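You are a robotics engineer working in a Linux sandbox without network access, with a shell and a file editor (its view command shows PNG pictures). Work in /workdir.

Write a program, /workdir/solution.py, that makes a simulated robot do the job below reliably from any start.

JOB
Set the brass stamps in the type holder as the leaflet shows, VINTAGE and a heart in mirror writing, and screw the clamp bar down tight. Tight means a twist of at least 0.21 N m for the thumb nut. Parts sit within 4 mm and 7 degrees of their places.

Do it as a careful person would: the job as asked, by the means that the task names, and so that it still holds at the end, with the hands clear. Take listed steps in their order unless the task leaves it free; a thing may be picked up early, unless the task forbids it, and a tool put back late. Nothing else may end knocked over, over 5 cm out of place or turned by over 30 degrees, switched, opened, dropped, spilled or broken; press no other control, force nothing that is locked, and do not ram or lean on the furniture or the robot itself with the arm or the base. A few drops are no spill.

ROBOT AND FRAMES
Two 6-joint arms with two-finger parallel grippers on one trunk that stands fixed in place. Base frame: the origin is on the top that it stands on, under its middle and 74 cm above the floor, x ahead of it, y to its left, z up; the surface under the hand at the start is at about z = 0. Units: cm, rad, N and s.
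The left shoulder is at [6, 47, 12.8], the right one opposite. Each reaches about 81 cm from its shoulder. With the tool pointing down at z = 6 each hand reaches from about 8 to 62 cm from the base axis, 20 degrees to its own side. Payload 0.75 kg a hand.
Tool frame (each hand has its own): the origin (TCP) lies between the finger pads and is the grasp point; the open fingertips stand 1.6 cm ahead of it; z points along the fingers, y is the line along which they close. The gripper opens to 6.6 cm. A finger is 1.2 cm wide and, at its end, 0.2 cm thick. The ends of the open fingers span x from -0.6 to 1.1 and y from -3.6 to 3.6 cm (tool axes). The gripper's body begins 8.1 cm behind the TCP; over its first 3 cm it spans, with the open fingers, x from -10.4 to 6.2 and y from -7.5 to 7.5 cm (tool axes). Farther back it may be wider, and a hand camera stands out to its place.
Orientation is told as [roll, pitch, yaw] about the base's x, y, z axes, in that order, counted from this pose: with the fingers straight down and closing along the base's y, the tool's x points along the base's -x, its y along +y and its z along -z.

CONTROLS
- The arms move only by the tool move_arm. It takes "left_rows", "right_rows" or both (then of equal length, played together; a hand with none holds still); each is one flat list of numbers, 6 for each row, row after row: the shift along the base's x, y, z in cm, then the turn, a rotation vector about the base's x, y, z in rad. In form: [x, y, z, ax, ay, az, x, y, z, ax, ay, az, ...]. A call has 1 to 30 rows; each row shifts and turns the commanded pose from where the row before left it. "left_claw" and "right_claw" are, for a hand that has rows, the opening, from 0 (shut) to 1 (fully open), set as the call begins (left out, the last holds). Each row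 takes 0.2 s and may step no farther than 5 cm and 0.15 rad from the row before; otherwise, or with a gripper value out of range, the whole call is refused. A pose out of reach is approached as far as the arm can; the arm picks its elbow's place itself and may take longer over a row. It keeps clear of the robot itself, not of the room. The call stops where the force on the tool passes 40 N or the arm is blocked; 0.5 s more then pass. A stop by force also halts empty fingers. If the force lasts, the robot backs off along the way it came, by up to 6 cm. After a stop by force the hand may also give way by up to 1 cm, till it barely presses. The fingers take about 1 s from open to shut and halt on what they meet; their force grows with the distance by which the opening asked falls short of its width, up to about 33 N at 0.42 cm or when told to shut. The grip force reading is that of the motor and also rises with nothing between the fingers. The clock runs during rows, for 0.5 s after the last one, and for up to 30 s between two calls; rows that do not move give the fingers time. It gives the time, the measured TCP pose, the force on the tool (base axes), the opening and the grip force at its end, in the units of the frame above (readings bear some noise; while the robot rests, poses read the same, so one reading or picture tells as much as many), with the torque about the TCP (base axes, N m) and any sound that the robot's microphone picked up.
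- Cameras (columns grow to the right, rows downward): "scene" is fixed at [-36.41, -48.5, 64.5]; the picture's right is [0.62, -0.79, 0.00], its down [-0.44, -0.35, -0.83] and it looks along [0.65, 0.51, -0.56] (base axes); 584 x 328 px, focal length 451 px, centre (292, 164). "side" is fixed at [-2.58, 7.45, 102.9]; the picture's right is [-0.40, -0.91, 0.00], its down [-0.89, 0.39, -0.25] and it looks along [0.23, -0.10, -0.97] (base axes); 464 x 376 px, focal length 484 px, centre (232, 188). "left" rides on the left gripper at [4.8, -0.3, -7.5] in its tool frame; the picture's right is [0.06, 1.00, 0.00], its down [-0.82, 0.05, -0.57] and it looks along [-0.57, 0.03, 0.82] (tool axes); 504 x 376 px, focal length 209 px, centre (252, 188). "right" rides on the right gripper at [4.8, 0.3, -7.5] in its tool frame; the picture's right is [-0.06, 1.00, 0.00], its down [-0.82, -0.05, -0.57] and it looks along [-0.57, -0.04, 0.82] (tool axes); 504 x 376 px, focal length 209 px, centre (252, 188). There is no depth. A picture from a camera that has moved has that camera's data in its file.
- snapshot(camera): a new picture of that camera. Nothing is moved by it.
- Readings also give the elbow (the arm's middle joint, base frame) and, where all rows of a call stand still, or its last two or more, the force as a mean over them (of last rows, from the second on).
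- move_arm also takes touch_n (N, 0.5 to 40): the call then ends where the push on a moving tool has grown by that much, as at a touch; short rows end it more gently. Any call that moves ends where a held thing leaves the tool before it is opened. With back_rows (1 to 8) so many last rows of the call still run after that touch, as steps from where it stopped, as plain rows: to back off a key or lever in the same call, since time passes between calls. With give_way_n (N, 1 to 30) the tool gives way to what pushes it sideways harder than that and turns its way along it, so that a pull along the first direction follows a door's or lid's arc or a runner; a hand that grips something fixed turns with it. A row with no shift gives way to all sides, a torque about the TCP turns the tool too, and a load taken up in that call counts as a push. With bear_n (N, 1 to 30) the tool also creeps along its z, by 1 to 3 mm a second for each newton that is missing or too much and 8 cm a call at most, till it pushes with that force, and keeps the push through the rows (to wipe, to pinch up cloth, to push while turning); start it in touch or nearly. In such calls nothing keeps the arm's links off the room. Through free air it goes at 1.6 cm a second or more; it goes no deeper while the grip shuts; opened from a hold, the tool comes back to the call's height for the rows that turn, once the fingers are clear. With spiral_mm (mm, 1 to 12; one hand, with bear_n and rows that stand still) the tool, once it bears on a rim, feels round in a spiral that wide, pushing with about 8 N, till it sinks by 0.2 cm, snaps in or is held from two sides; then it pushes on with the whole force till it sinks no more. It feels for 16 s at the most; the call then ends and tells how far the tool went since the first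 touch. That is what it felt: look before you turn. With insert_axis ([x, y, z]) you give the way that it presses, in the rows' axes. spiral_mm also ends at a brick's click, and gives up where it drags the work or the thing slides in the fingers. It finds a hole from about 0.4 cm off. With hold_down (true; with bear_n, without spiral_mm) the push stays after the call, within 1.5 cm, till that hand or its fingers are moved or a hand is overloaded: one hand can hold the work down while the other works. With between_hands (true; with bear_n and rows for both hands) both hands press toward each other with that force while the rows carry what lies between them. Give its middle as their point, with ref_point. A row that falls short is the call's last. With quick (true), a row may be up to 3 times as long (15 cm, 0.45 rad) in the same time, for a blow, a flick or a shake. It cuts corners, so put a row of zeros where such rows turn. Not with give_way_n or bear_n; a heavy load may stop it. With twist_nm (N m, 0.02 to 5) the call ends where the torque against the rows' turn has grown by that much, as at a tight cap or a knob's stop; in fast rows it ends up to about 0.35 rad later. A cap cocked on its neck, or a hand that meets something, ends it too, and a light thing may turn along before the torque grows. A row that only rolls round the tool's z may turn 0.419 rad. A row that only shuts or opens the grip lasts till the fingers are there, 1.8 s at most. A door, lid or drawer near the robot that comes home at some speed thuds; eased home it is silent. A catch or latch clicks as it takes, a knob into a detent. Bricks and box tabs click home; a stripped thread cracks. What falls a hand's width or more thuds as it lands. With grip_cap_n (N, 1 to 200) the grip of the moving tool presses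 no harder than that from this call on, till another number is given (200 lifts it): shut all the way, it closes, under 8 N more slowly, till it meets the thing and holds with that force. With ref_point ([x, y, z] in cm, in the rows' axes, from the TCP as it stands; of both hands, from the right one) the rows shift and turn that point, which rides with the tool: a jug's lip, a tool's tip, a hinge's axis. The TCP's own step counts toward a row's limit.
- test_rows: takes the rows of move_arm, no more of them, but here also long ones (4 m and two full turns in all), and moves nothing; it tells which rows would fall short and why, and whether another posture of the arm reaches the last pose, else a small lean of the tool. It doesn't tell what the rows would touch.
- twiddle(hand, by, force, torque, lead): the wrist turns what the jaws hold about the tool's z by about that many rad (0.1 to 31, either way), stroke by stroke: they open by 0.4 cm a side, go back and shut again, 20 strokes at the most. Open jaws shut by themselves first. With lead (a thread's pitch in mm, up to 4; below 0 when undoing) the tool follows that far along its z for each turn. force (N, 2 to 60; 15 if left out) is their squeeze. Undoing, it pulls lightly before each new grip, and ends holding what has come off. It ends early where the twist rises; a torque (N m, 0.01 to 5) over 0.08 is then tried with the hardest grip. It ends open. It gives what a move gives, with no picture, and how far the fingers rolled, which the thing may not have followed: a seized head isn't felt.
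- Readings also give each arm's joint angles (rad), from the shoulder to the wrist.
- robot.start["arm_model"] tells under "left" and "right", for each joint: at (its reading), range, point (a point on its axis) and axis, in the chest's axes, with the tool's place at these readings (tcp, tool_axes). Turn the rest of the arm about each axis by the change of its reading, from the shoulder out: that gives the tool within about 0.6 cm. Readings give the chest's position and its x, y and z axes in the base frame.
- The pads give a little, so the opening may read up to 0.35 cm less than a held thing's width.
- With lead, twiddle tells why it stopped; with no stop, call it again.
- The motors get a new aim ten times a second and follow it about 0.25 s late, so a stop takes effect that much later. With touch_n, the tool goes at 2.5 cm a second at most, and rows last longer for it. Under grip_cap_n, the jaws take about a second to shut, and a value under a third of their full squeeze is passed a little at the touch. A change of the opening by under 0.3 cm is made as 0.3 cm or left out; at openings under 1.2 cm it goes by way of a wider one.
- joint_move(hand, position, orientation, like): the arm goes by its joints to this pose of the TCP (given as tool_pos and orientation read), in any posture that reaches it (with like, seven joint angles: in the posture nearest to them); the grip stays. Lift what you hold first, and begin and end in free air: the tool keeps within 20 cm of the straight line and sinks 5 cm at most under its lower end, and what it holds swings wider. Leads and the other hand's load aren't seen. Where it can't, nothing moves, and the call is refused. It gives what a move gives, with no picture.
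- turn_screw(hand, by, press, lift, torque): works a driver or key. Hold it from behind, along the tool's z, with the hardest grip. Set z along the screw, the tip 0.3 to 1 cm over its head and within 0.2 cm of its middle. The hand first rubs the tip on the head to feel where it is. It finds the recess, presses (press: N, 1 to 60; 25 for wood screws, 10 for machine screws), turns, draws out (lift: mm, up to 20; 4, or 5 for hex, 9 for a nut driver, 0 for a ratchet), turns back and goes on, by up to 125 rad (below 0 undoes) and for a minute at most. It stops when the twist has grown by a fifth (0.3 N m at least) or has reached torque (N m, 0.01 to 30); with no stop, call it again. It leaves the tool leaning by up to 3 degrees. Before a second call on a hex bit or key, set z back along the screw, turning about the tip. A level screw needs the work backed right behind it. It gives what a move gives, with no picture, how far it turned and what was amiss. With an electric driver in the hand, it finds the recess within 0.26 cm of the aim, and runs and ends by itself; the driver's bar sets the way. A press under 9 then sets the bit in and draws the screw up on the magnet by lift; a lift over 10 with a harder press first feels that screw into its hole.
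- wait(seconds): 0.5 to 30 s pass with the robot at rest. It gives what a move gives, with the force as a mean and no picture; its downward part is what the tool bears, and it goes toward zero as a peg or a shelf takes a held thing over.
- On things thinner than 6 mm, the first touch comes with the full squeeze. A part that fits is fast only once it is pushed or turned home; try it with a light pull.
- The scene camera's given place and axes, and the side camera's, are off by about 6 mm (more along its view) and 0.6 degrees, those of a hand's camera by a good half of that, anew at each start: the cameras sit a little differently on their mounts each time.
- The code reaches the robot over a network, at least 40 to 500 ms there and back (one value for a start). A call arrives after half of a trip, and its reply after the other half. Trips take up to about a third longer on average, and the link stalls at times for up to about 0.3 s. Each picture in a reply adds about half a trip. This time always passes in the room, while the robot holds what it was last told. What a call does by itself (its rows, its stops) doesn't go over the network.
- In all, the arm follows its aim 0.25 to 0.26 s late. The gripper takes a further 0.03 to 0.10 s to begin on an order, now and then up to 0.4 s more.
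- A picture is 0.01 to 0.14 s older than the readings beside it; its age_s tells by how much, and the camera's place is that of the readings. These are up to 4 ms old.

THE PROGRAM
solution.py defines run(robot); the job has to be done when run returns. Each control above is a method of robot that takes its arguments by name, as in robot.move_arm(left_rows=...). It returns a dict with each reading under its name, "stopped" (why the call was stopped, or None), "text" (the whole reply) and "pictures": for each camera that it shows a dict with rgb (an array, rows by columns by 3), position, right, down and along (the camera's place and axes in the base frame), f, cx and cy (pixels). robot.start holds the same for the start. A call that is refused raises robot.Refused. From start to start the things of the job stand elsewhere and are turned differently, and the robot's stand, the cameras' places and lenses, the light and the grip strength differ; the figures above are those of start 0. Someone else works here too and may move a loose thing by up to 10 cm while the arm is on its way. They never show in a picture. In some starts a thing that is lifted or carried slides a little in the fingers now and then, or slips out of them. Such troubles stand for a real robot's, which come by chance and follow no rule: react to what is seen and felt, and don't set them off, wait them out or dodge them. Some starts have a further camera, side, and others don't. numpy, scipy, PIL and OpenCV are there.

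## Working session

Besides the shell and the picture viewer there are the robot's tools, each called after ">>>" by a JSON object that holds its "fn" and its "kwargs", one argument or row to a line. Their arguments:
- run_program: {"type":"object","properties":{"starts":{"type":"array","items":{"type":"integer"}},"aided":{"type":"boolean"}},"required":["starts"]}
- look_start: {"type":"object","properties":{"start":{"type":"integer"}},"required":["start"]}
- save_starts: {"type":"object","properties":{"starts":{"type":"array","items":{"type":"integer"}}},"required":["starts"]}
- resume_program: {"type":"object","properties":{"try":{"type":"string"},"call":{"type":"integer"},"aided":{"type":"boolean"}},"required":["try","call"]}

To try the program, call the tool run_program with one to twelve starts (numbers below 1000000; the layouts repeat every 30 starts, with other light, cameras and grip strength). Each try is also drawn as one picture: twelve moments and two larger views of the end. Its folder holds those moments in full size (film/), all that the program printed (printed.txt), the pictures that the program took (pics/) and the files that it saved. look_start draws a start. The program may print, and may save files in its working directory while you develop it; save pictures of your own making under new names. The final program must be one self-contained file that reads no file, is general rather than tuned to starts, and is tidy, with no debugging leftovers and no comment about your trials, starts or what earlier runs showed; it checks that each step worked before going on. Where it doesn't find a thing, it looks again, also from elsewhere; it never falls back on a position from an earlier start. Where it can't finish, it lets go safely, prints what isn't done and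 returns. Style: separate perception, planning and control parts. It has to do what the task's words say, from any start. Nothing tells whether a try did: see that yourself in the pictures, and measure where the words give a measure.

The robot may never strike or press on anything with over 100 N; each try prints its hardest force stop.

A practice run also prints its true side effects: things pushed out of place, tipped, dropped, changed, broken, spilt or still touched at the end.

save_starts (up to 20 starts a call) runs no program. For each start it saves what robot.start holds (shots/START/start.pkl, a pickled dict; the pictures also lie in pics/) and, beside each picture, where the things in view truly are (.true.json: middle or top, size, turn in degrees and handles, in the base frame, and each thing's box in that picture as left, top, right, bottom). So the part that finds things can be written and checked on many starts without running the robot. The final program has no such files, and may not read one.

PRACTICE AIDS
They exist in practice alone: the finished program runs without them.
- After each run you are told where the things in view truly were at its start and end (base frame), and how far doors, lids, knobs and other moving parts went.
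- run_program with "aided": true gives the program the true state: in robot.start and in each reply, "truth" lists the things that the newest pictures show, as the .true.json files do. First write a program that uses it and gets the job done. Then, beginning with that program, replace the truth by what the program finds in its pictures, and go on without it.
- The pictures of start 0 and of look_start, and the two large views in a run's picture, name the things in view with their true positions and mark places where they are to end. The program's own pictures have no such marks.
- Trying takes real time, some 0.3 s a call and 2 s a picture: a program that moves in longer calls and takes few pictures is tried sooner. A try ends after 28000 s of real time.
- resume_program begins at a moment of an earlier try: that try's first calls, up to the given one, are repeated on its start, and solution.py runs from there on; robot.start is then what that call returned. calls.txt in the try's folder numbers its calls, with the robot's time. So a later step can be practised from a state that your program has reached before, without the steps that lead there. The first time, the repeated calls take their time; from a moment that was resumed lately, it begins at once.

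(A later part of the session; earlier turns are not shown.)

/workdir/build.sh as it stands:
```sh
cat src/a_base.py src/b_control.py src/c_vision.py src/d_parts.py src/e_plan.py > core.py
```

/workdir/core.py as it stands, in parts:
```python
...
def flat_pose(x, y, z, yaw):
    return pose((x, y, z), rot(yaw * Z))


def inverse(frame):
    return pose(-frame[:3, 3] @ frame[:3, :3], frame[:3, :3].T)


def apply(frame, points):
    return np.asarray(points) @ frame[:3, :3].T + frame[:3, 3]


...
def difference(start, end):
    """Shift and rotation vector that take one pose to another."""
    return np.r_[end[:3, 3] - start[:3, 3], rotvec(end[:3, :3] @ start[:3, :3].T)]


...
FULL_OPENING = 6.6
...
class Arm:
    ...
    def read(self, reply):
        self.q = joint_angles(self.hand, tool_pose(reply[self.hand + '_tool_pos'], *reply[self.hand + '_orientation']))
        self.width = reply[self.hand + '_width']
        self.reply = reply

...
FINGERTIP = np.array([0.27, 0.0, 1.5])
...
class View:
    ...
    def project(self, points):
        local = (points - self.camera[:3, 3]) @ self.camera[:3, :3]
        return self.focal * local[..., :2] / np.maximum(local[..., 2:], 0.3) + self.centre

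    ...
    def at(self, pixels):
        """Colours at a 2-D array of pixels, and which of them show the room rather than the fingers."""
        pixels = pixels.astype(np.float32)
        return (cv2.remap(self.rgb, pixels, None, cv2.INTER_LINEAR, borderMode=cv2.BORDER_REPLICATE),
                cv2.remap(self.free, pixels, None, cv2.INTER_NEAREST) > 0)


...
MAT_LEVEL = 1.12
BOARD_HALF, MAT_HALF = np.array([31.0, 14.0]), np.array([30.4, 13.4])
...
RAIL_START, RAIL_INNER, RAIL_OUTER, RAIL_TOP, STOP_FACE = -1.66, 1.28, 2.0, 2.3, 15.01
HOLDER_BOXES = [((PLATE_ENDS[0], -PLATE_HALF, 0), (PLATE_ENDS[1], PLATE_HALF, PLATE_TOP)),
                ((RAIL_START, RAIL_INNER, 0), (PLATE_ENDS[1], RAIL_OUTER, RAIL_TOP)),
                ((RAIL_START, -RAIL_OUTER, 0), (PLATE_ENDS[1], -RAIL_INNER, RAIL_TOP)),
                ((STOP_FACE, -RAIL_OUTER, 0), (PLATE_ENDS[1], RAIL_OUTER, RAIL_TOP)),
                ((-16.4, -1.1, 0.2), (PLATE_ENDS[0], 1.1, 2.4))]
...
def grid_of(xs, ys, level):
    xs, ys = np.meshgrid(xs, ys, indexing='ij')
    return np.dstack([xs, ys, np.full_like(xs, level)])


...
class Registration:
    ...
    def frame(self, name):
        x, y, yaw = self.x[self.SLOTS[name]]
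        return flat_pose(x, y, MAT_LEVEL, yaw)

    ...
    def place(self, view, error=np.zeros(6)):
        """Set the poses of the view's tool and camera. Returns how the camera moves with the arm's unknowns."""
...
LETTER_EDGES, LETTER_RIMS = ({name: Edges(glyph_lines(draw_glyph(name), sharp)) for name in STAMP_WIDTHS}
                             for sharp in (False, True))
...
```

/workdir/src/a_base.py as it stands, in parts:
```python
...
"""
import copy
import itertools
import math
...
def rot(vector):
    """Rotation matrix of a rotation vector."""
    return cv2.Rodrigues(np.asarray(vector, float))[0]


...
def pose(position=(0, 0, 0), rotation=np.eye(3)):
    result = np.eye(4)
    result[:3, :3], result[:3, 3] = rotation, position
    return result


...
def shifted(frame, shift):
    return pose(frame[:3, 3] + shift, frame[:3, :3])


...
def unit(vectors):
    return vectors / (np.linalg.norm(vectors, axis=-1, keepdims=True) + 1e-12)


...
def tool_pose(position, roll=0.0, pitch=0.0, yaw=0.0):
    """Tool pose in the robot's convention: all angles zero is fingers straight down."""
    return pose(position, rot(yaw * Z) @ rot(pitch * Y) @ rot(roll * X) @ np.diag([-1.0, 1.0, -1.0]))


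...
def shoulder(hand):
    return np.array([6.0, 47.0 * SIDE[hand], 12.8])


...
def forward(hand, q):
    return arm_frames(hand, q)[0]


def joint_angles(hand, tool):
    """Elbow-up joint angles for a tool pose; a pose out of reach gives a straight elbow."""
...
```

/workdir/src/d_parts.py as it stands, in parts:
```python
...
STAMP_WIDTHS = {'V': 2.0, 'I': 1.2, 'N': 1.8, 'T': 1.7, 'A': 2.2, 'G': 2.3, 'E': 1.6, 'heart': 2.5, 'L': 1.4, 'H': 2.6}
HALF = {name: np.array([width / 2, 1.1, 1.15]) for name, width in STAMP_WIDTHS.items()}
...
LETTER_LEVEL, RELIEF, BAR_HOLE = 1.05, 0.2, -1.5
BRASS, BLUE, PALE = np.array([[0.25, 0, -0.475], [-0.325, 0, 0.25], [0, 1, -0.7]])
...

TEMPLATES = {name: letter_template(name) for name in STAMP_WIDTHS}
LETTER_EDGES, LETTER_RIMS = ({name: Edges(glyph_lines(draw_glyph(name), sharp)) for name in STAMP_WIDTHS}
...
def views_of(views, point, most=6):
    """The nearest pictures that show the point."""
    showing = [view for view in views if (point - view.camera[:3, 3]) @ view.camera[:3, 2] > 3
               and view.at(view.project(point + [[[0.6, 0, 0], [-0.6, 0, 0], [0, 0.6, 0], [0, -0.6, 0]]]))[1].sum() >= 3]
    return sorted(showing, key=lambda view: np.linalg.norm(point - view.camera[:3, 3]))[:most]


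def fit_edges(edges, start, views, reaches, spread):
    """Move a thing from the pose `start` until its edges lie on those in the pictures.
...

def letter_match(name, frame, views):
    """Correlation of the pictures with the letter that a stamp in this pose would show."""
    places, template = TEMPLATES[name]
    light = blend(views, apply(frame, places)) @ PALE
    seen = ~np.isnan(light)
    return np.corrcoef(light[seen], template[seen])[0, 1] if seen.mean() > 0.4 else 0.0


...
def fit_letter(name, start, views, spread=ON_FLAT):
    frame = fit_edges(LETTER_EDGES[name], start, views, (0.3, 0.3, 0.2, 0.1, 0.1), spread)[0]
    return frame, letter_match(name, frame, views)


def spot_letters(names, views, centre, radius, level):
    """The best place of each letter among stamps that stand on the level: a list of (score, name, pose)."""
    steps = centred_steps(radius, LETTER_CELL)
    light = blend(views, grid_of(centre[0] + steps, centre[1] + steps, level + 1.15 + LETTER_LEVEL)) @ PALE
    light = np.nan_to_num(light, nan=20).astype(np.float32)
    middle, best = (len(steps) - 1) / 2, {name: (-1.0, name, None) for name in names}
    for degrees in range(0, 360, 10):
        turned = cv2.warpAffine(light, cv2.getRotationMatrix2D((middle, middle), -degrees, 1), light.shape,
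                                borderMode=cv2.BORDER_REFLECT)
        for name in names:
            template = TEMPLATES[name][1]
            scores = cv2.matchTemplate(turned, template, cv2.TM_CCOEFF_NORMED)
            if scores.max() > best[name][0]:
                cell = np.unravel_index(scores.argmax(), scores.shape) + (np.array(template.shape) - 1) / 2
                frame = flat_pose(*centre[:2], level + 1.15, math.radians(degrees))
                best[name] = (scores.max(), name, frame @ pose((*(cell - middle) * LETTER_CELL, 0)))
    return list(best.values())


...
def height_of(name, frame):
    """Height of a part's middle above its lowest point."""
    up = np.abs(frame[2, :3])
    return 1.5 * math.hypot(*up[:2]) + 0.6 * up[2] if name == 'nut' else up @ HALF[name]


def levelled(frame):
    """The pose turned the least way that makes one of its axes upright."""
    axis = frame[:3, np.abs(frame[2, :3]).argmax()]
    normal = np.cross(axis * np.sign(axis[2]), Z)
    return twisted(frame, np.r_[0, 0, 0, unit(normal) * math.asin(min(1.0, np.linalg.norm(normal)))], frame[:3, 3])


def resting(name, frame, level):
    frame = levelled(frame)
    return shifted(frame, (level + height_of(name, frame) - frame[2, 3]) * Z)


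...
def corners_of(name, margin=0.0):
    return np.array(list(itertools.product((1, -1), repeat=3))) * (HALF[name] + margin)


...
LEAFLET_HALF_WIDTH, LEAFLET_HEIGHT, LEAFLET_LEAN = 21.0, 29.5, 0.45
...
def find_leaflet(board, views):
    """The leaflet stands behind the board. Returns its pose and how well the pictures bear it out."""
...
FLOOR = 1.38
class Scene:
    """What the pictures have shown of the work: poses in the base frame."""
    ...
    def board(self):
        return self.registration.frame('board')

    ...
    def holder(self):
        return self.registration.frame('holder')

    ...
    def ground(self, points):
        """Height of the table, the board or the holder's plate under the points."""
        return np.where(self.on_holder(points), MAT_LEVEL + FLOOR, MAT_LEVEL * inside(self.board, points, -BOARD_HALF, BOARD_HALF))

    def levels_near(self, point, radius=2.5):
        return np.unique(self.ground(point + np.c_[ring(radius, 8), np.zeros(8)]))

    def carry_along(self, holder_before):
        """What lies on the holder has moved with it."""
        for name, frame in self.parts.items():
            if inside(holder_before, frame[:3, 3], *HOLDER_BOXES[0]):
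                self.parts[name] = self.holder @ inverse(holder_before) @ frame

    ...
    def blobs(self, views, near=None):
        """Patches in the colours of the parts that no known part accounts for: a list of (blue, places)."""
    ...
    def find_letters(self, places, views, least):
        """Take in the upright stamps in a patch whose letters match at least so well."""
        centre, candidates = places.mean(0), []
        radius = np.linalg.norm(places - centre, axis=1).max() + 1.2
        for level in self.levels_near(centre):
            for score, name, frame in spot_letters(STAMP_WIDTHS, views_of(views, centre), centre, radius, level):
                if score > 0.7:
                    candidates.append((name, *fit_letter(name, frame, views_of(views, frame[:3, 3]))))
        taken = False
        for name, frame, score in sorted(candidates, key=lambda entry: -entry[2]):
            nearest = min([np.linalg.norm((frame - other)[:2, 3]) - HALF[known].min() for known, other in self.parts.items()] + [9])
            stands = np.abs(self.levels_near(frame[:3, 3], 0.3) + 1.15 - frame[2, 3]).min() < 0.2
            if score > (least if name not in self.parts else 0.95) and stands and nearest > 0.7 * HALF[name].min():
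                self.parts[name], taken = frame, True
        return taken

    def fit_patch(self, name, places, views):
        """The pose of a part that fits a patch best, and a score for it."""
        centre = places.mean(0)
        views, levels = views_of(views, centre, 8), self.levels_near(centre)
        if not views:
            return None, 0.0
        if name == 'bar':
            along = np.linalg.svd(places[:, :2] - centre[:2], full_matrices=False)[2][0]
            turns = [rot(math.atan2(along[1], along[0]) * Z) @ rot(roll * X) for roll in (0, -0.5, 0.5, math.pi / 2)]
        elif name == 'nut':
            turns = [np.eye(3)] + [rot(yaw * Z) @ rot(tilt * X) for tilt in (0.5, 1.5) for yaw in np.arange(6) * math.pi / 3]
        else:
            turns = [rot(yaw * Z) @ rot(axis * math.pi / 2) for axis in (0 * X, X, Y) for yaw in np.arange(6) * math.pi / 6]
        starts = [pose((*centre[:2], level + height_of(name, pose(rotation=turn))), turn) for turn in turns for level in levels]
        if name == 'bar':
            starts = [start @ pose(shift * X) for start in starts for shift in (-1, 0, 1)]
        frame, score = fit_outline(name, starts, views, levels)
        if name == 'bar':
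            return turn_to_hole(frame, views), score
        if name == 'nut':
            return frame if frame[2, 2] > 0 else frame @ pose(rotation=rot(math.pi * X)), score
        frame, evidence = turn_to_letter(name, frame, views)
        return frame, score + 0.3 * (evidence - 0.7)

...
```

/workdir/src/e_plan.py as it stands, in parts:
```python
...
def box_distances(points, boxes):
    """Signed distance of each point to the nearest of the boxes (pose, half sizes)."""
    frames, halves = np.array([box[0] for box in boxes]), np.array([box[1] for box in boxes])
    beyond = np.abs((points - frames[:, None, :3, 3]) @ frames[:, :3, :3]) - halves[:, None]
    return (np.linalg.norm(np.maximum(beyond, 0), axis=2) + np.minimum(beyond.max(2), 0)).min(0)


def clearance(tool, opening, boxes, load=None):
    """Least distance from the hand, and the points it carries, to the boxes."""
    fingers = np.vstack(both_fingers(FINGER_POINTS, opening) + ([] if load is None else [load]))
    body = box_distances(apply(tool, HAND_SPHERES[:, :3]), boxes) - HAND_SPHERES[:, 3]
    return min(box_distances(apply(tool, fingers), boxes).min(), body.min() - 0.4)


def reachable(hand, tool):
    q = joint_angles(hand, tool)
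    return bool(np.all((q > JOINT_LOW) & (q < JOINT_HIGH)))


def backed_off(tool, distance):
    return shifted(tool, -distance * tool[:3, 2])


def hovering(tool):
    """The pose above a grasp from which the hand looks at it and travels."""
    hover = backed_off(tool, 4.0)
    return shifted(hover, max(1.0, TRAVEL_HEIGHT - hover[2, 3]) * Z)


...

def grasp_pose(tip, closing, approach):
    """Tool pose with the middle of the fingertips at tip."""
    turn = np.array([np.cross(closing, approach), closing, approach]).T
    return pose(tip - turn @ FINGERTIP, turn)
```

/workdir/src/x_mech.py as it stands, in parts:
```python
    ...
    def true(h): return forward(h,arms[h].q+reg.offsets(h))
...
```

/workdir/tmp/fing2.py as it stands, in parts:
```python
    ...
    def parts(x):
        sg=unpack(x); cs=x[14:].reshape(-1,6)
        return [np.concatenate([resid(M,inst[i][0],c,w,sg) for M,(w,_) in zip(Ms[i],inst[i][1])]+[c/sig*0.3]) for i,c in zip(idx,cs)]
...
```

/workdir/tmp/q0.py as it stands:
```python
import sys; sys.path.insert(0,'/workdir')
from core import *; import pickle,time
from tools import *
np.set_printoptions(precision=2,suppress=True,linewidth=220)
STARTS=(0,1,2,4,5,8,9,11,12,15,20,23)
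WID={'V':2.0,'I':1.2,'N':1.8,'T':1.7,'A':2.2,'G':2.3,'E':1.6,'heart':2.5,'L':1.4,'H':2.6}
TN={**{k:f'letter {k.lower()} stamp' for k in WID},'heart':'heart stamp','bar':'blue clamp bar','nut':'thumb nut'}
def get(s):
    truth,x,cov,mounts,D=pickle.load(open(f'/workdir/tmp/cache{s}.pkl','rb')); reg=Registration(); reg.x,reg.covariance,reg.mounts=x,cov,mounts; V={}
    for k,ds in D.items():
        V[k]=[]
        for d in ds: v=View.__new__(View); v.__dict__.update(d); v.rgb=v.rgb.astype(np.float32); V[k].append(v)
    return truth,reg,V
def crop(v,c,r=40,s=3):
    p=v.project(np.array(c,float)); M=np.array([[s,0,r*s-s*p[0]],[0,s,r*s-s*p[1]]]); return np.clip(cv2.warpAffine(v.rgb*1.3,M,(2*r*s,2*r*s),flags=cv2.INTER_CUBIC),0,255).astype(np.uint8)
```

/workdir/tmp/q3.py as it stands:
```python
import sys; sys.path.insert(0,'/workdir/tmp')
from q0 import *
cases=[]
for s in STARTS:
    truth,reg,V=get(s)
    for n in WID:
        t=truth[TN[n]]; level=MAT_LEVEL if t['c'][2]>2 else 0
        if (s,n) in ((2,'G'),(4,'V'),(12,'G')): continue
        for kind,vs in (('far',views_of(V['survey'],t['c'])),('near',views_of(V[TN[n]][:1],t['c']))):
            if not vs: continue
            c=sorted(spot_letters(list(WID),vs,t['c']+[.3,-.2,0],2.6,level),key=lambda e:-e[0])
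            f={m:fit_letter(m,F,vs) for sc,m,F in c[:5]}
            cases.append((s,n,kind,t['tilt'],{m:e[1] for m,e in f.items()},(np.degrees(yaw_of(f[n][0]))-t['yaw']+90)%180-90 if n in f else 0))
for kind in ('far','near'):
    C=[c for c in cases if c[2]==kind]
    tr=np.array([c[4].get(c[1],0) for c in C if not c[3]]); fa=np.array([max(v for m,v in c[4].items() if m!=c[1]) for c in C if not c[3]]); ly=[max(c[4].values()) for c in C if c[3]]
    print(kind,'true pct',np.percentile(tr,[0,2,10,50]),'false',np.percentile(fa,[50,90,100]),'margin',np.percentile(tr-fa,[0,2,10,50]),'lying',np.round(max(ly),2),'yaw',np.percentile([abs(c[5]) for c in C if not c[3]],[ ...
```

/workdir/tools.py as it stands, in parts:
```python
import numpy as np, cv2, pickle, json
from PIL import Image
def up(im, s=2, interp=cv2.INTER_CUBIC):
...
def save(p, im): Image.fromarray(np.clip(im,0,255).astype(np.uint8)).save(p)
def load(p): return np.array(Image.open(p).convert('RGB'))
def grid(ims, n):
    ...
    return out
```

View /workdir/tmp/a.png

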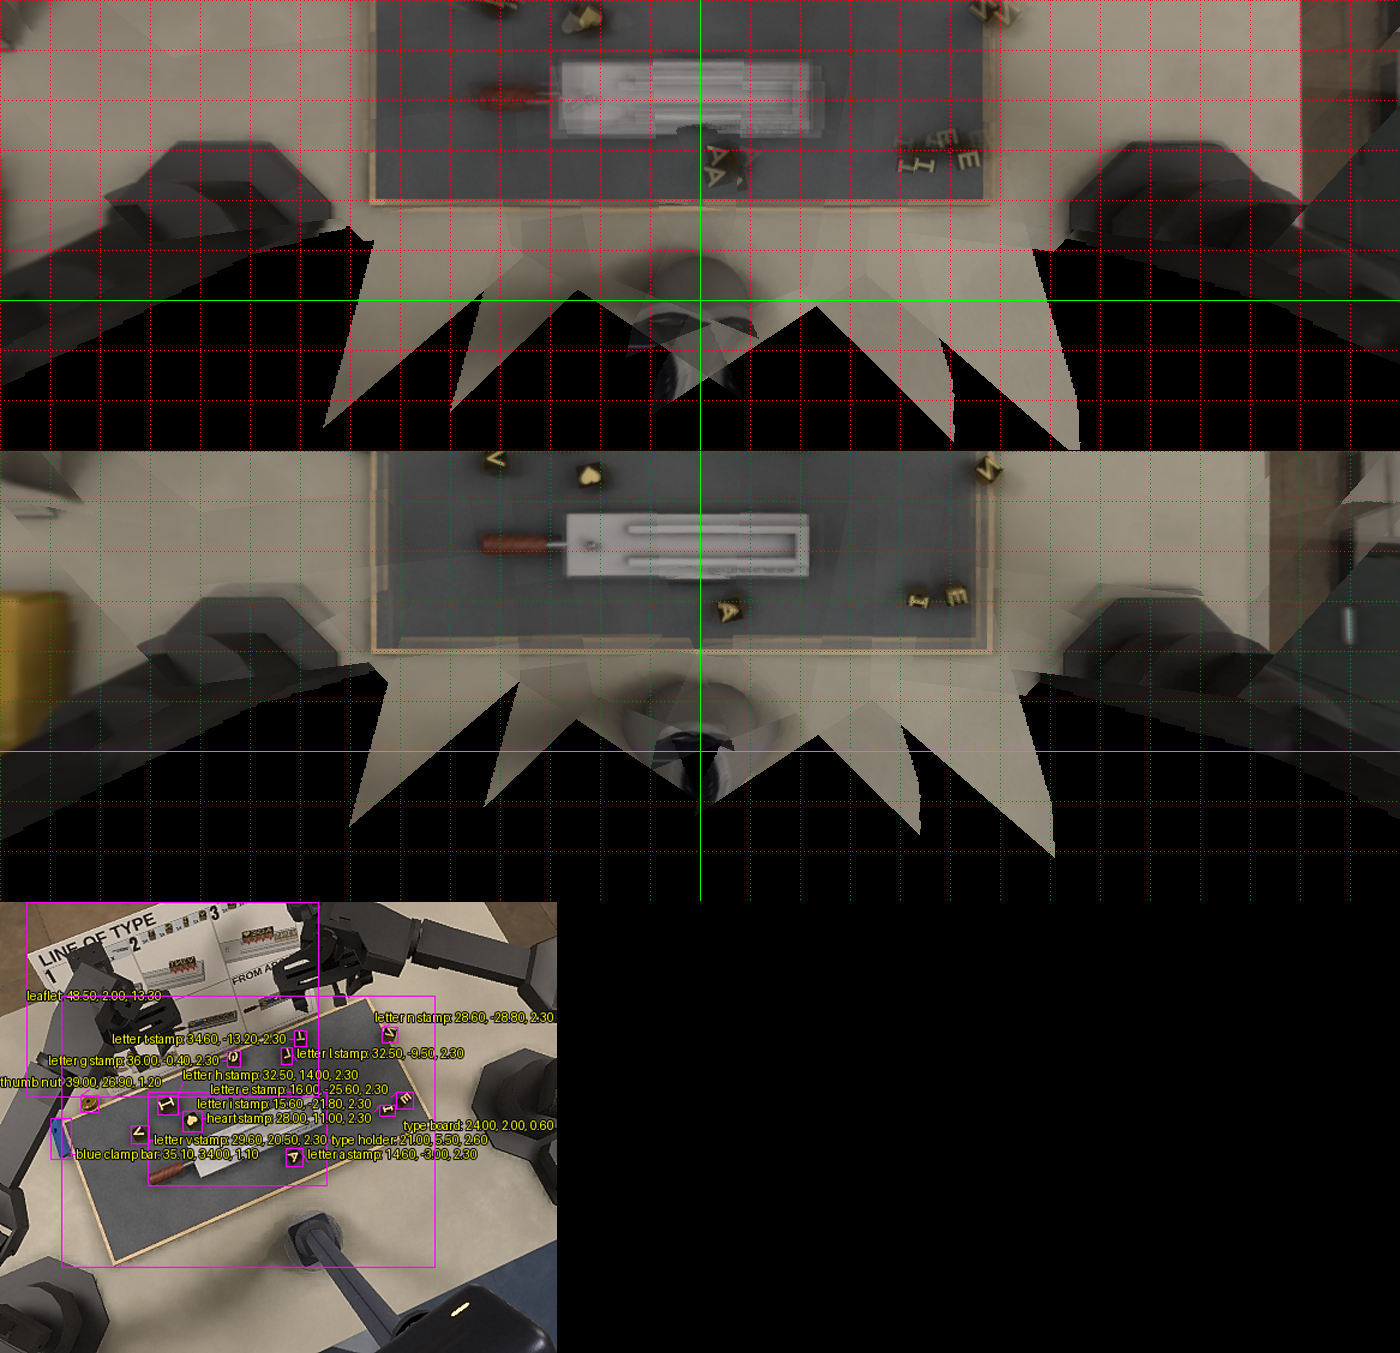

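```bash
cd /workdir && python - <<'EOF'
s=open('src/d_parts.py').read()
s=s.replace('''            stands = np.abs(self.levels_near(frame[:3, 3], 0.3) + 1.15 - frame[2, 3]).min() < 0.2
            if score > (least if name not in self.parts else 0.95) and stands and nearest > 0.7 * HALF[name].min():''','''            if score > (0.95 if name in self.parts else least) and self.bears(name, frame) and nearest > 0.7 * HALF[name].min():''')
s=s.replace('''    def carry_along''','''    def bears(self, name, frame):
        """Whether the ground is right under a part that is level, and nowhere higher."""
        bottom = frame[2, 3] - height_of(name, frame)
        return (np.abs(self.levels_near(frame[:3, 3], 0.3) - bottom).min() < 0.2
                and self.ground(apply(frame, corners_of(name, -0.3))).max() < bottom + 0.2)

    def carry_along''')
open('src/d_parts.py','w').write(s)
EOF
sh build.sh; cat > tmp/q6.py <<'EOF'
import sys; sys.path.insert(0,'/workdir/tmp')
from q0 import *
truth,reg,V=get(2); sc=Scene(); sc.registration=reg; sc.leaflet=find_leaflet(sc.board,V['survey'])[0]
for n in 'IA':
  views=V['survey']+V[TN[n]]; c=truth[TN[n]]['c']; print(n,c,apply(inverse(sc.board),c))
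  for b,P in sc.blobs(views,c):
    ce=P.mean(0); print(ce,len(P),sc.levels_near(ce),np.linalg.norm(P-ce,axis=1).max())
    for lv in sc.levels_near(ce):
        for s_,m,F in sorted(spot_letters(WID,views_of(views,ce),ce,np.linalg.norm(P-ce,axis=1).max()+1.2,lv),key=lambda e:-e[0])[:2]:
            F,k=fit_letter(m,F,views_of(views,F[:3,3])); print('  ',lv,m,s_,k,F[:3,3],sc.bears(m,F))
EOF
python tmp/q6.py
```

```text
I [ 25.8  -34.91   1.2 ] [31.7  -2.9   0.08]
[ 25.78 -34.36   1.13] 86 [0.   1.12] 1.6875563448318245
   0.0 I 0.9307345 0.6789620686151953 [ 25.52 -34.98   1.17] True
   0.0 T 0.78459376 0.6132508078672423 [ 25.53 -34.98   1.16] True
   1.12 I 0.8593462 0.8639041083031361 [ 25.17 -34.81   2.26] False
   1.12 T 0.72176427 0.7143614429743376 [ 25.19 -34.83   2.27] False
A [ 15.3  -26.61   2.3 ] [ 23.49 -13.47   1.18]
[ 15.05 -26.5    1.39] 132 [0.   1.12] 2.371341376329983
   0.0 A 0.9199804 0.9386853236687315 [ 14.64 -26.45   1.15] False
   0.0 L 0.8583142 0.8620595077350909 [ 15.27 -26.83   1.15] False
   1.12 A 0.9192881 0.9000587780427156 [ 15.01 -26.54   2.3 ] True
   1.12 L 0.86424327 0.8557700215484572 [ 15.64 -26.91   2.29] True
```

```bash
cd /workdir && cat > tmp/q6.py <<'EOF'
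import sys; sys.path.insert(0,'/workdir/tmp')
from q0 import *
truth,reg,V=get(2); ims=[]
for n,F in (('I',flat_pose(25.52,-34.98,1.15,np.radians(truth[TN['I']]['yaw']))),('A',flat_pose(15.01,-26.54,2.27,np.radians(truth[TN['A']]['yaw'])))):
  views=views_of(V['survey']+V[TN[n]],F[:3,3])
  for v in views:
    G,k=fit_letter(n,F,[v]); print(n,v.hand,round(np.linalg.norm(v.camera[:3,3]-F[:3,3])),difference(F,G)[[0,1,5]],round(k,2),v.error*[10,10,10,1e3,1e3,1e3],v.support)
    c=F[:3,3]; im=crop(v,c,24,4); p0=v.project(c); E=LETTER_EDGES[n]
    for p in v.project(apply(F,E.points)): cv2.circle(im,tuple(((p-p0)*4+96).round().astype(int)),0,(255,0,0),-1)
    ims.append(im)
save('tmp/a.png',up(grid(ims,6),1.5))
EOF
python tmp/q6.py
```

```text
I right 15 [-0.16  0.05 -0.  ] 0.96 [ 0.    0.06 -0.    0.07 -0.01 -0.4 ] {'board': (11, 11), 'holder': (0, 0)}
I right 25 [0.01 0.01 0.  ] 0.94 [ 0.53  0.38  0.29  2.15 -3.06 -0.93] {'board': (35, 35), 'holder': (55, 64)}
I right 26 [-0.03 -0.11  0.03] 0.83 [ 0.05  0.19  0.3   1.   -1.22  0.11] {'board': (40, 42), 'holder': (0, 0)}
I right 29 [ 0.05  0.   -0.  ] 0.86 [-0.7  -0.38  0.25 -0.88  0.27  0.17] {'board': (67, 70), 'holder': (38, 38)}
I right 37 [ 0.01 -0.16  0.02] 0.8 [-0.63 -0.07 -0.29 -0.79  0.48  1.46] {'board': (41, 41), 'holder': (203, 217)}
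I right 38 [-0.05 -0.33 -0.03] 0.44 [ 0.18  0.05 -0.12 -1.02  0.38  0.04] {'board': (52, 59), 'holder': (119, 123)}
A right 15 [-0.05  0.1   0.  ] 0.94 [ 0.58 -0.58  0.14 -1.56 -1.15 -1.83] {'board': (21, 28), 'holder': (0, 0)}
A right 23 [-0.04 -0.06  0.01] 0.9 [ 0.05  0.19  0.3   1.   -1.22  0.11] {'board': (40, 42), 'holder': (0, 0)}
A right 25 [0.06 0.02 0.  ] 0.95 [-0.7  -0.38  0.25 -0.88  0.27  0.17] {'board': (67, 70), 'holder': (38, 38)}
A right 28 [ 0.06 -0.12  0.01] 0.93 [-1.02 -0.34 -0.18 -1.19  0.82  0.73] {'board': (84, 88), 'holder': (102, 136)}
A left 43 [-0.12 -0.45 -0.16] 0.66 [-0.25  0.64  0.11  1.47  0.4  -1.53] {'board': (87, 93), 'holder': (212, 216)}
A left 57 [ 0.37 -0.05  0.02] 0.31 [ 0.25  0.61 -0.1  -0.9  -1.33  0.6 ] {'board': (104, 114), 'holder': (204, 216)}
```

View /workdir/tmp/a.png

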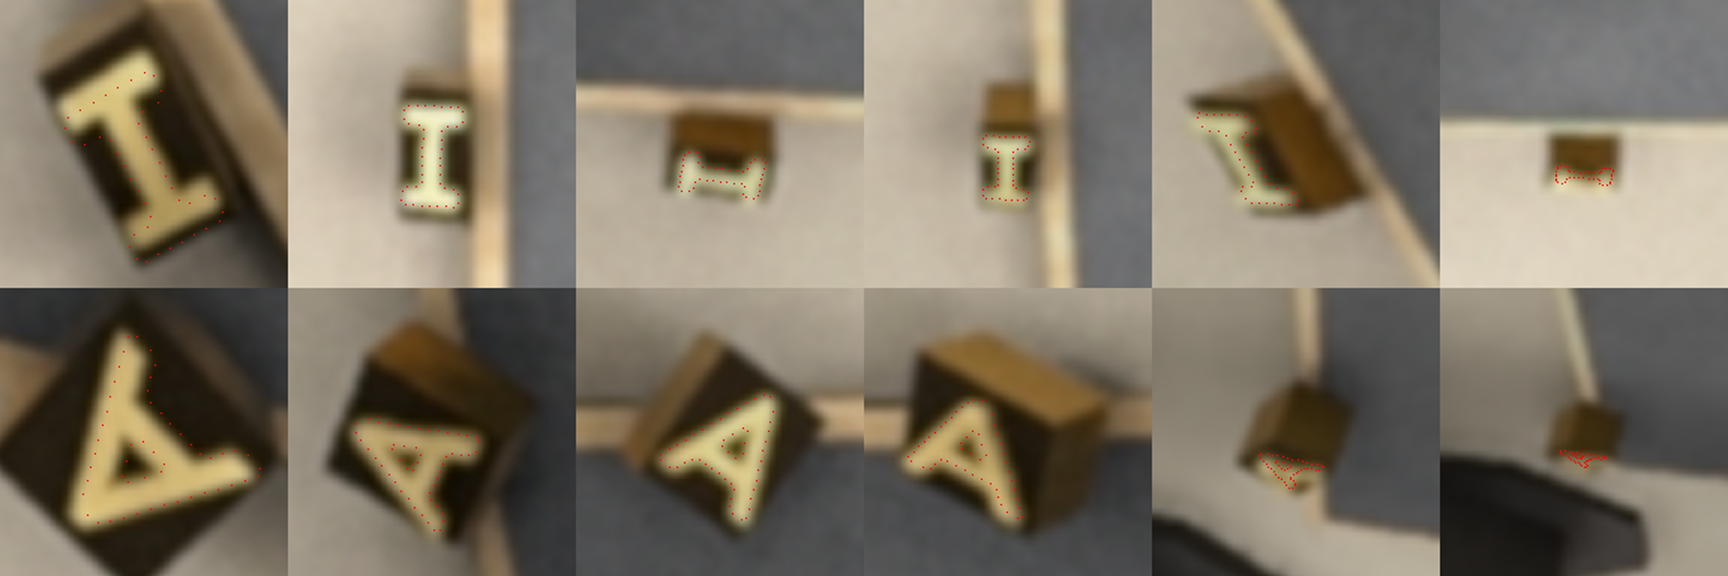

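```bash
cd /workdir && python - <<'EOF'
s=open('src/d_parts.py').read()
old=s[s.index('def letter_match'):s.index('def spot_letters')]
new='''def letter_match(name, frame, view):
    """Correlation of a picture with the letter of a stamp in about this pose, and the share of the letter in sight."""
    frame = fit_edges(LETTER_EDGES[name], frame, [view], (0.2, 0.1, 0.1), (0.1, 0.1, 0.1, 0.001, 0.001, 0.02))[0]
    places, template = TEMPLATES[name]
    colours, free = view.at(view.project(apply(frame, places)))
    return (np.corrcoef(colours[free] @ PALE, template[free])[0, 1], free.mean()) if free.mean() > 0.5 else (0.0, 0.001)


ON_FLAT = (1.0, 1.0, 0.01, 0.001, 0.001, 0.3)
ANY_POSE = (1.0, 1.0, 0.6, 0.3, 0.3, 0.3)


def fit_letter(name, start, views, spread=ON_FLAT):
    """Refine a stamp's pose by its letter. Also returns how well the nearest pictures match that letter."""
    frame = fit_edges(LETTER_EDGES[name], start, views, (0.3, 0.3, 0.2, 0.1, 0.1), spread)[0]
    matches = np.array([(*letter_match(name, frame, view), np.linalg.norm(view.camera[:3, 3] - frame[:3, 3])) for view in views[:4]])
    return frame, np.average(matches[:, 0], weights=(matches[:, 1] / matches[:, 2]) ** 6) if views else 0.0


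'''
s=s.replace(old,new)
s=s.replace('''            for score, name, frame in spot_letters(STAMP_WIDTHS, views_of(views, centre), centre, radius, level):
                if score > 0.7:
                    candidates.append((name, *fit_letter(name, frame, views_of(views, frame[:3, 3]))))
''','''            spotted = sorted(spot_letters(views_of(views, centre), centre, radius, level), key=lambda entry: -entry[0])
            candidates += [(name, *fit_letter(name, frame, views_of(views, frame[:3, 3])))
                           for score, name, frame in spotted[:4] if score > 0.65]
''')
s=s.replace("def spot_letters(names, views,","def spot_letters(views,").replace("for name in names}","for name in STAMP_WIDTHS}").replace("        for name in names:\n            template = TEMPLATES[name][1]\n","        for name, (_, template) in TEMPLATES.items():\n")
open('src/d_parts.py','w').write(s)
EOF
sh build.sh; sed -i 's/spot_letters(list(WID),/spot_letters(/' tmp/q3.py; python tmp/q3.py; python tmp/q5.py | grep -v "^     . .* 90 \[" | sed 's/support.*unsure//;s/SPURIOUS \[[^]]*\]/S/g'
```

```text
far true pct [0.8  0.85 0.91 0.97] false [0.81 0.9  0.93] margin [-0.01  0.04  0.06  0.13] lying 0.76 yaw [0.48 1.25 3.57]
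near true pct [0.93 0.94 0.96 0.99] false [0.84 0.92 0.93] margin [0.04 0.05 0.07 0.15] lying 0.75 yaw [0.38 1.15 2.6 ]
0 True leaflet [0.49 0.17]  ['G', 'bar', 'nut'] 4 3.1s S missing [] [] 1.9s
1 True leaflet [0.35 0.06]  ['N', 'T', 'A', 'bar', 'nut'] 5 3.3s missing [] [] 2.2s
2 True leaflet [-0.03 -0.15]  ['I', 'N', 'T', 'A', 'L', 'bar', 'nut'] 7 3.5s missing [] [] 2.4s
4 True leaflet [ 0.13 -0.15]  ['I', 'A', 'bar'] 3 2.4s missing [] [] 1.4s
5 True leaflet [0.52 0.38]  ['I', 'N', 'bar'] 3 2.5s missing [] [] 1.5s
8 True leaflet [0.54 0.23]  ['V', 'N', 'A', 'L', 'H', 'bar', 'nut'] 11 5.4s S S S S missing [] [] 4.2s
9 True leaflet [0.38 0.4 ]  ['T', 'A', 'G', 'bar', 'nut'] 6 3.3s S missing [] [] 1.7s
11 True leaflet [0.3  0.09]  ['T', 'A', 'G', 'bar', 'nut'] 5 3.6s missing [] [] 3.9s
12 True leaflet [ 0.07 -0.07]  ['V', 'E', 'L', 'bar'] 6 4.5s S S missing [] [] 1.9s
15 True leaflet [0.34 0.1 ]  ['I', 'A', 'bar'] 3 2.8s missing [] [] 1.6s
20 True leaflet [0.1  0.02]  ['V', 'I', 'T', 'A', 'L', 'bar'] 7 4.1s S missing [] [] 3.9s
23 True leaflet [0.92 0.43]  ['A', 'G', 'bar'] 5 3.9s S S missing [] [] 1.7s
```

```bash
cd /workdir && python - <<'EOF'
s=open('src/a_base.py').read().replace("import copy\n","import collections\nimport copy\n"); open('src/a_base.py','w').write(s)
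s=open('src/d_parts.py').read()
old=s[s.index('def levelled'):s.index('def resting')]
new='''def righting(direction):
    """The least turn, as a rotation vector, that makes a direction point up."""
    normal = np.cross(direction, Z)
    return unit(normal) * math.atan2(np.linalg.norm(normal), direction[2])


def upper_axis(frame):
    """That one of a frame's six axis directions which points up the most, in the frame itself."""
    index = np.abs(frame[2, :3]).argmax()
    return np.eye(3)[index] * np.sign(frame[2, index])


'''
s=s.replace(old,new)
s=s.replace('''    frame = levelled(frame)
    return shifted(frame, (level + height_of(name, frame) - frame[2, 3]) * Z)
''','''    """The pose laid flat on a level."""
    return touching(name, pose(frame[:3, 3], rot(righting(frame[:3, :3] @ upper_axis(frame))) @ frame[:3, :3]), level)
''')
s=s.replace("def resting(",'''def touching(name, frame, level):
    """The pose raised or lowered until the part's lowest point is on a level."""
    return shifted(frame, (level + height_of(name, frame) - frame[2, 3]) * Z)


def resting(''')
s=s.replace("starts = [pose((*centre[:2], level + height_of(name, pose(rotation=turn))), turn) for turn in turns for level in levels]","starts = [touching(name, pose(centre, turn), level) for turn in turns for level in levels]")
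open('src/d_parts.py','w').write(s)
s=open('src/e_plan.py').read()
s=s[:s.index('def grasp_pose')]
s+='''def obstacles(scene, without=None):
    """Boxes (pose, half sizes) round all that the hand must keep clear of."""
    def box(frame, low, high):
        return frame @ pose(np.add(low, high) / 2), np.subtract(high, low) / 2

    boxes = [box(np.eye(4), (-50, -99, -9), (99, 99, 0)), box(scene.board, (*-BOARD_HALF, -9), (*BOARD_HALF, 0)),
             box(scene.holder, (STUD - 0.4, -0.4, 0), (STUD + 0.4, 0.4, STUD_TOP)),
             box(scene.leaflet, (-0.9, -LEAFLET_HALF_WIDTH - 0.6, -9), (14, LEAFLET_HALF_WIDTH + 0.6, LEAFLET_HEIGHT + 1))]
    boxes += [box(scene.holder, *corners) for corners in HOLDER_BOXES]
    for yaw in np.arange(4) * math.pi / 4:
        boxes += [box(flat_pose(0, 0, 0, yaw), (-5.2, -2.2, 0), (5.2, 2.2, 16))]
        boxes += [box(flat_pose(*shoulder(hand)[:2], 0, yaw), (-10, -4, 0), (10, 4, 18)) for hand in SIDE]
    return (boxes + [(frame, HALF[name]) for name, frame in scene.parts.items() if name != without]
            + [(pose(spot), np.array([1.3, 1.3, 1.6])) for spot in scene.unknown])


def strain(hand, tool):
    """Grows where the arm is stretched or the hand leans."""
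    return 2 * max(0.0, 0.9 - joint_angles(hand, tool)[2]) + 2 * (1 + tool[2, 2])


def look_poses(point, boxes, count, hand):
    """A hand, if it can be the given one, and poses from which it sees a point closely from different sides."""
    options = []
    for side in SIDE:
        poses = []
        for yaw, pitch in itertools.product(np.arange(-3, 5) * math.pi / 4, (0, -0.3, 0.25, -0.55)):
            turn = tool_pose((0, 0, 0), 0, pitch, yaw)[:3, :3]
            tool = pose(point - turn @ (-3.6, 0, 5.6), turn)
            tool[2, 3] = max(tool[2, 3], 7.0)
            if reachable(side, tool) and reachable(side, hovering(tool)) and clearance(tool, FULL_OPENING, boxes) > 0.8:
                poses += [] if poses and poses[-1][0] == yaw else [(yaw, tool)]
        chosen = [poses[int(k * len(poses) / min(count, len(poses)))][1] for k in range(min(count, len(poses)))]
        options.append((len(poses) + 0.5 * (side == hand), side, sorted(chosen, key=lambda tool: joint_angles(side, tool)[5])))
    return max(options, key=lambda option: option[0])[1:]


# ----------------------------------------------------------------------------------------------
# Planning: grasps, and the way of each part to its seat
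# ----------------------------------------------------------------------------------------------

LINE = ('V', 'I', 'N', 'T', 'A', 'G', 'E', 'heart')
ORDER = LINE + ('bar', 'nut')
STUD, STUD_TOP, THREAD_PITCH = -5.5, 2.98, 0.125
SEATS = {name: pose((STOP_FACE - sum(STAMP_WIDTHS[other] for other in LINE[:k]) - HALF[name][0], 0, FLOOR + 1.15))
         for k, name in enumerate(LINE)}
SEATS.update(bar=pose((STUD - BAR_HOLE, 0, FLOOR + 0.5)), nut=pose((STUD, 0, FLOOR + 1.6)))

# A grasp is the tool's pose in the part's frame, and the width that it spans.
Grasp = collections.namedtuple('Grasp', 'tool width')
# The hand takes the part at `frame`, to its seat or, if there is a target, to that pose on the table.
Move = collections.namedtuple('Move', 'cost hand frame grasp opening target')


def grasp_of(name, tip, closing, approach):
    """The grasp with the middle of the fingertips at tip."""
    turn = np.array([np.cross(closing, approach), closing, approach]).T
    width = 3.0 if name == 'nut' and abs(closing[2]) < 0.5 else 2 * np.abs(closing) @ HALF[name]
    return Grasp(pose(tip - turn @ FINGERTIP, turn), width)


def twins(name, frame):
    """The poses of a part that look just like this one."""
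    count = {'nut': 24, 'I': 2, 'N': 2}.get(name, 1)
    return [frame @ flat_pose(0, 0, 0, 2 * math.pi * k / count) for k in range(count)]


def setting_grasps(name):
    """Grasps with which a part goes into the holder: above the rails, and clear of the stamp before."""
    if name == 'nut':
        return [grasp_of(name, (-FINGERTIP[0], 0, z), Y, -Z) for z in (-0.33, -0.2)]
    tips = [(x, 0, z) for x in (-0.5, -2.0, 0.6) for z in (-0.28, -0.1)] if name == 'bar' else [(min(0, HALF[name][0] - 0.95), 0, 0.1)]
    return [grasp_of(name, tip, closing, -Z) for tip in tips for closing in (Y, -Y)]


def carrying_grasps(name, frame):
    """Grasps across a part as it lies, with the hand leaning more or less."""
    closings = [rot(yaw * Z) @ Y for yaw in np.arange(12) * math.pi / 6] if name == 'nut' else [Y, -Y]
    closings += [X, -X] if name in STAMP_WIDTHS else [Z, -Z]
    grasps = []
    for closing in closings:
        if abs(frame[2, :3] @ closing) < 0.7:
            down = unit(closing * (frame[2, :3] @ closing) - frame[2, :3])
            approaches = [rot(closing * lean) @ down for lean in np.radians(np.arange(-50, 51, 10))]
            grasps += [grasp_of(name, depth * approach, closing, approach) for approach in approaches for depth in (0.3, -0.1)]
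    return grasps


def screwing_range(hand, tool, boxes):
    """The longest stretch of the wrist's roll over which the hand is free, with the tool in this place."""
    q, stretches = joint_angles(hand, tool), []
    for free, rolls in itertools.groupby(np.linspace(-2.75, 2.75, 23), lambda roll: reachable(hand, forward(hand, [*q[:5], roll]))
                                         and clearance(backed_off(forward(hand, [*q[:5], roll]), 0.6), 4.0, boxes) > 0.3):
        stretches += [list(rolls)] * free
    return max(((rolls[0], rolls[-1]) for rolls in stretches), key=np.ptp, default=(0, 0))


class Planner:
    """Finds the next move of one part: to its seat, or else to a place from where it takes the fewest moves."""

    def __init__(self, scene, name, least_room=0.1):
        self.scene, self.name, self.least_room = scene, name, least_room
        self.boxes = obstacles(scene, name)
        self.spots, self.ways = self.free_spots(), {}
        self.seat_costs = [{hand: self.seat_cost(hand, grasp) for hand in SIDE} for grasp in setting_grasps(name)]

    def free_spots(self):
        """Roomy places on the mat or the table, with a cost for each; some that both hands reach are among them."""
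        places = grid_of(np.arange(13, 42, 1.0), np.arange(-40, 41, 1.0), 0.0).reshape(-1, 3)
        places[:, 2] = self.scene.ground(places)
        to_edge = np.abs((np.abs(apply(inverse(self.scene.board), places)[:, :2]) - BOARD_HALF).max(1))
        room = np.minimum(box_distances(places + 1.1 * Z, self.boxes[2:]), to_edge + 1.5) - HALF[self.name].max()
        costs = np.where(room > 1.5, 0.5 * np.maximum(5 - room, 0) + 0.3 * (places[:, 2] == 0) + 0.02 * np.abs(places[:, 0] - 25), np.inf)
        spots = []
        for limit in (7, 7, 7, 7, 14, 14, 40, 40, 40, 40):
            near = np.where(np.abs(places[:, 1]) <= limit, costs + 0.02 * np.abs(places[:, 1]), np.inf)
            if near.min() < np.inf:
                spots.append((near.min(), places[near.argmin()]))
                costs[np.linalg.norm(places - spots[-1][1], axis=1) < (4 if limit < 40 else 12)] = np.inf
        return spots

    def access(self, hand, tool, width):
        """Cost and finger opening for taking or leaving a part at this tool pose; the cost is inf where it can't be."""
        if tool[2, 2] < -0.55 and reachable(hand, tool) and reachable(hand, hovering(tool)):
            best = (np.inf, None)
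            for gap, cost in ((0.9, 0.0), (0.45, 0.3)):
                room = np.inf
                for at, opening in ((tool, gap), (tool, 0), (backed_off(tool, 1.3), gap), (backed_off(tool, 3), gap), (hovering(tool), gap)):
                    if room > self.least_room:
                        room = min(room, clearance(at, width + 2 * opening, self.boxes))
                if room > self.least_room:
                    best = min(best, (cost + 3 * max(0.0, 0.4 - room) + strain(hand, tool), width + 2 * gap))
            return best
        return np.inf, None

    def seat_cost(self, hand, grasp):
        tool = self.scene.holder @ SEATS[self.name] @ grasp.tool
        if self.name == 'nut':
            stroke = np.ptp(screwing_range(hand, tool, self.boxes))
            return 0.3 * (5.5 - stroke) + 2 * strain(hand, tool) if stroke > 1.5 else np.inf
        free = reachable(hand, tool) and reachable(hand, hovering(tool)) and clearance(backed_off(tool, 1.2), 3.4, self.boxes) > 0.2
        return 2 * strain(hand, tool) if free else np.inf

    def direct(self, frame, enough=-1.0):
        """The best move from this pose straight to the seat, or the first that is good enough."""
        best = Move(np.inf, None, None, None, None, None)
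        for rank, (grasp, seat_costs) in enumerate(zip(setting_grasps(self.name), self.seat_costs)):
            for twin, hand in itertools.product(twins(self.name, frame), SIDE):
                if seat_costs[hand] < best.cost and best.cost > enough:
                    cost, opening = self.access(hand, twin @ grasp.tool, grasp.width)
                    cost += seat_costs[hand] + 0.04 * rank + 0.03 * abs(joint_angles(hand, twin @ grasp.tool)[5])
                    best = min(best, Move(cost, hand, twin, grasp, opening, None), key=lambda move: move.cost)
        return best if best.hand else None

    def targets(self, frame, stood_up):
        """Poses in which to leave the part: (cost, pose at release, pose once it has settled, key)."""
        upper = upper_axis(frame)
        uppers = [Z] if stood_up else [X, -X, Y, -Y] if upper[2] < 0 else [upper]
        for upper, (number, (cost, spot)), step in itertools.product(uppers, enumerate(self.spots), range(12)):
            turn, yaw = righting(frame[:3, :3] @ upper), rot(step * math.pi / 6 * Z)
            settled = touching(self.name, pose(spot, yaw @ rot(turn) @ frame[:3, :3]), spot[2])
            # A part that is let go a little short of level falls into place by itself.
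            for short in (0, 0.2) if self.name in STAMP_WIDTHS else (0, 0.25, 0.95):
                if short == 0 or short < np.linalg.norm(turn) - 0.1:
                    released = pose(spot, yaw @ rot(turn - short * unit(turn)) @ frame[:3, :3])
                    yield cost + 2 * short, touching(self.name, released, spot[2]), settled

    def way(self, frame, moves):
        """The first of at most so many moves from a pose to the seat."""
        key = (moves, *frame.round(1).ravel())
        if key not in self.ways:
            self.ways[key] = self.direct(frame, 1.5) if moves == 1 else self.relay(frame, self.picks(frame), moves)
        return self.ways[key]

    def picks(self, frame):
        found = [(*self.access(hand, frame @ grasp.tool, grasp.width), hand, grasp, depth)
                 for hand in SIDE for depth, grasp in zip(itertools.cycle((0, 0.3)), carrying_grasps(self.name, frame))]
        return [Move(cost + shallow, hand, frame, grasp, opening, None) for cost, opening, hand, grasp, shallow in found if cost < np.inf]

    def relay(self, frame, picks, moves):
        """The best of the picks with a target from which one move fewer leads to the seat (none needs to, if moves is 1)."""
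        targets = [target for stood_up in ((True,) if moves == 2 else (True, False)) for target in self.targets(frame, stood_up)]
        options = [(pick.cost + cost + 2 * (1 + released[2, :3] @ pick.grasp.tool[:3, 2]), pick, released, settled)
                   for pick in picks for cost, released, settled in targets if released[2, :3] @ pick.grasp.tool[:3, 2] < -0.55]
        best, left = Move(np.inf, None, None, None, None, None), 12
        for least, pick, released, settled in sorted(options, key=lambda option: option[0]):
            if least > best.cost or not left:
                break
            tool = released @ pick.grasp.tool
            cost = self.access(pick.hand, tool, pick.grasp.width)[0]
            onward = cost < np.inf and (pick if moves == 1 else self.way(settled, moves - 1))
            if onward:
                turning = abs(joint_angles(pick.hand, tool)[5] - joint_angles(pick.hand, frame @ pick.grasp.tool)[5])
                cost += least - 2 * (1 + tool[2, 2]) + 0.05 * turning + 0.5 * onward.cost
                best, left = min(best, pick._replace(cost=cost, target=released), key=lambda move: move.cost), left - 1
        return best if best.hand else None

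    def next_move(self):
        frame = self.scene.parts[self.name]
        move, picks = self.direct(frame), None
        for moves in (2, 3, 4):
            if move is None or move.cost > 3.5 and moves == 2:
                picks = self.picks(frame) if picks is None else picks
                other = self.relay(frame, picks, moves)
                move = other if move is None or other and other.cost + 1.5 < move.cost else move
        return move
'''
open('src/e_plan.py','w').write(s)
EOF
sh build.sh; cat > tmp/q8.py <<'EOF'
import sys; sys.path.insert(0,'/workdir/tmp')
from q0 import *
import glob,json
def scene_of(s):
    T={}
    for f in sorted(glob.glob(f'shots/{s}/pics/*.true.json')):
        d=json.load(open(f)); d=d if isinstance(d,list) else d.get('things',d)
        for t in d: T[t['name']]=t
    sc=Scene(); tp=lambda n:[*T[n]['centre'][:2],np.radians(T[n]['yaw'])]
    sc.registration.x[18:21]=tp('type board'); sc.registration.x[21:24]=tp('type holder')
    l=T['leaflet']; sc.leaflet=flat_pose(*l['centre'][:2],0,np.radians(l['yaw']+90))@pose((-9.1,0,0),rot(.45*Y))
    for n,tn in TN.items():
        if tn not in T: print(s,'no truth',n); continue
        t=T[tn]; F=flat_pose(*t['centre'],np.radians(t['yaw'])); tilt=np.radians(t['tilt'])
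        loc=apply(inverse(sc.board),F[:3,3])[:2]; k=np.argmax(np.abs(loc)-BOARD_HALF); out=sc.board[:3,k]*np.sign(loc[k])
        if t['tilt']>80:
            ax=X if abs(t['centre'][2]-1.1)<.05 and n!='A' or (n=='A' and s==11) else Y
            if ax is X: c=[F@pose(rotation=rot(sg*np.pi/2*X)) for sg in (1,-1)]
            else: c=[F@pose(rotation=rot(a*Z)@rot(np.pi/2*Y)) for a in np.arange(4)*np.pi/2]
            F=touching(n,max(c,key=lambda G:G[:3,2]@out),0)
        elif t['tilt']>3: F=pose(F[:3,3],rot(np.cross(Z,out)*tilt)@F[:3,:3])
        else: F=touching(n,F,MAT_LEVEL if F[2,3]>HALF[n][2]+.6 else 0)
        sc.parts[n]=F
    return sc
if __name__=='__main__':
  for s in ([int(a) for a in sys.argv[1:]] or range(30)):
    sc=scene_of(s); out=[]; t0=time.time()
    for n in ORDER:
        if n not in sc.parts: continue
        d=n+':'
        for k in range(5):
            t1=time.time(); m=Planner(sc,n).next_move()
            if m is None: m=Planner(sc,n,-.2).next_move(); d+='!'
            if m is None: d+='FAIL'; break
            lean=lambda T:round(np.degrees(np.arccos(min(1,-T[2,2]))))
            d+=m.hand[0].upper()+(f'{lean(m.frame@m.grasp.tool)}' if lean(m.frame@m.grasp.tool) else '')+(f'({m.cost:.1f})' if m.cost>2.5 else '')+(f'[{time.time()-t1:.0f}s]' if time.time()-t1>4 else '')
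            if m.target is None: break
            d+=f'>{lean(m.target@m.grasp.tool) or ""}@{m.target[0,3]:.0f},{m.target[1,3]:.0f} '; sc.parts[n]=resting(n,m.target,float(sc.ground(m.target[:3,3])))
        sc.parts[n]=sc.holder@SEATS[n]; out.append(d)
    print(s,' | '.join(out),'%.0fs'%(time.time()-t0),flush=True)
EOF
head -c 600 shots/0/pics/000_side.true.json; echo; timeout 550 python tmp/q8.py
```

```text
{"time_s": 0.0, "things": [{"name": "type holder", "centre": [21.0, 5.5, 2.6], "size": [32.8, 6.4, 3.0], "yaw": -90.0, "tilt": 0, "foot_top_z": [1.1, 4.2], "box": [123, 158, 272, 236]}, {"name": "letter v stamp", "centre": [29.6, 20.5, 2.3], "size": [2.0, 2.2, 2.3], "yaw": -176.0, "tilt": 0, "foot_top_z": [1.1, 3.4], "box": [109, 186, 124, 201]}, {"name": "letter i stamp", "centre": [15.6, -21.8, 2.3], "size": [1.2, 2.2, 2.3], "yaw": -9.0, "tilt": 0, "foot_top_z": [1.1, 3.4], "box": [316, 169, 329, 178]}, {"name": "letter n stamp", "centre": [28.6, -28.8, 2.3], "size": [1.8, 2.2, 2.3], "yaw": Traceback (most recent call last):
  File "/workdir/tmp/q8.py", line 32, in <module>
    t1=time.time(); m=Planner(sc,n).next_move()
                      ~~~~~~~^^^^^^
  File "/workdir/core.py", line 1205, in __init__
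    self.seat_costs = [{hand: self.seat_cost(hand, grasp) for hand in SIDE} for grasp in setting_grasps(name)]
                              ~~~~~~~~~~~~~~^^^^^^^^^^^^^
  File "/workdir/core.py", line 1239, in seat_cost
    stroke = np.ptp(screwing_range(hand, tool, self.boxes))
                    ~~~~~~~~~~~~~~^^^^^^^^^^^^^^^^^^^^^^^^
  File "/workdir/core.py", line 1194, in screwing_range
    stretches += [list(rolls)] * free
                 ~~~~~~~~~~~~~~^~~~~~
TypeError: can't multiply sequence by non-int of type 'numpy.bool'
```

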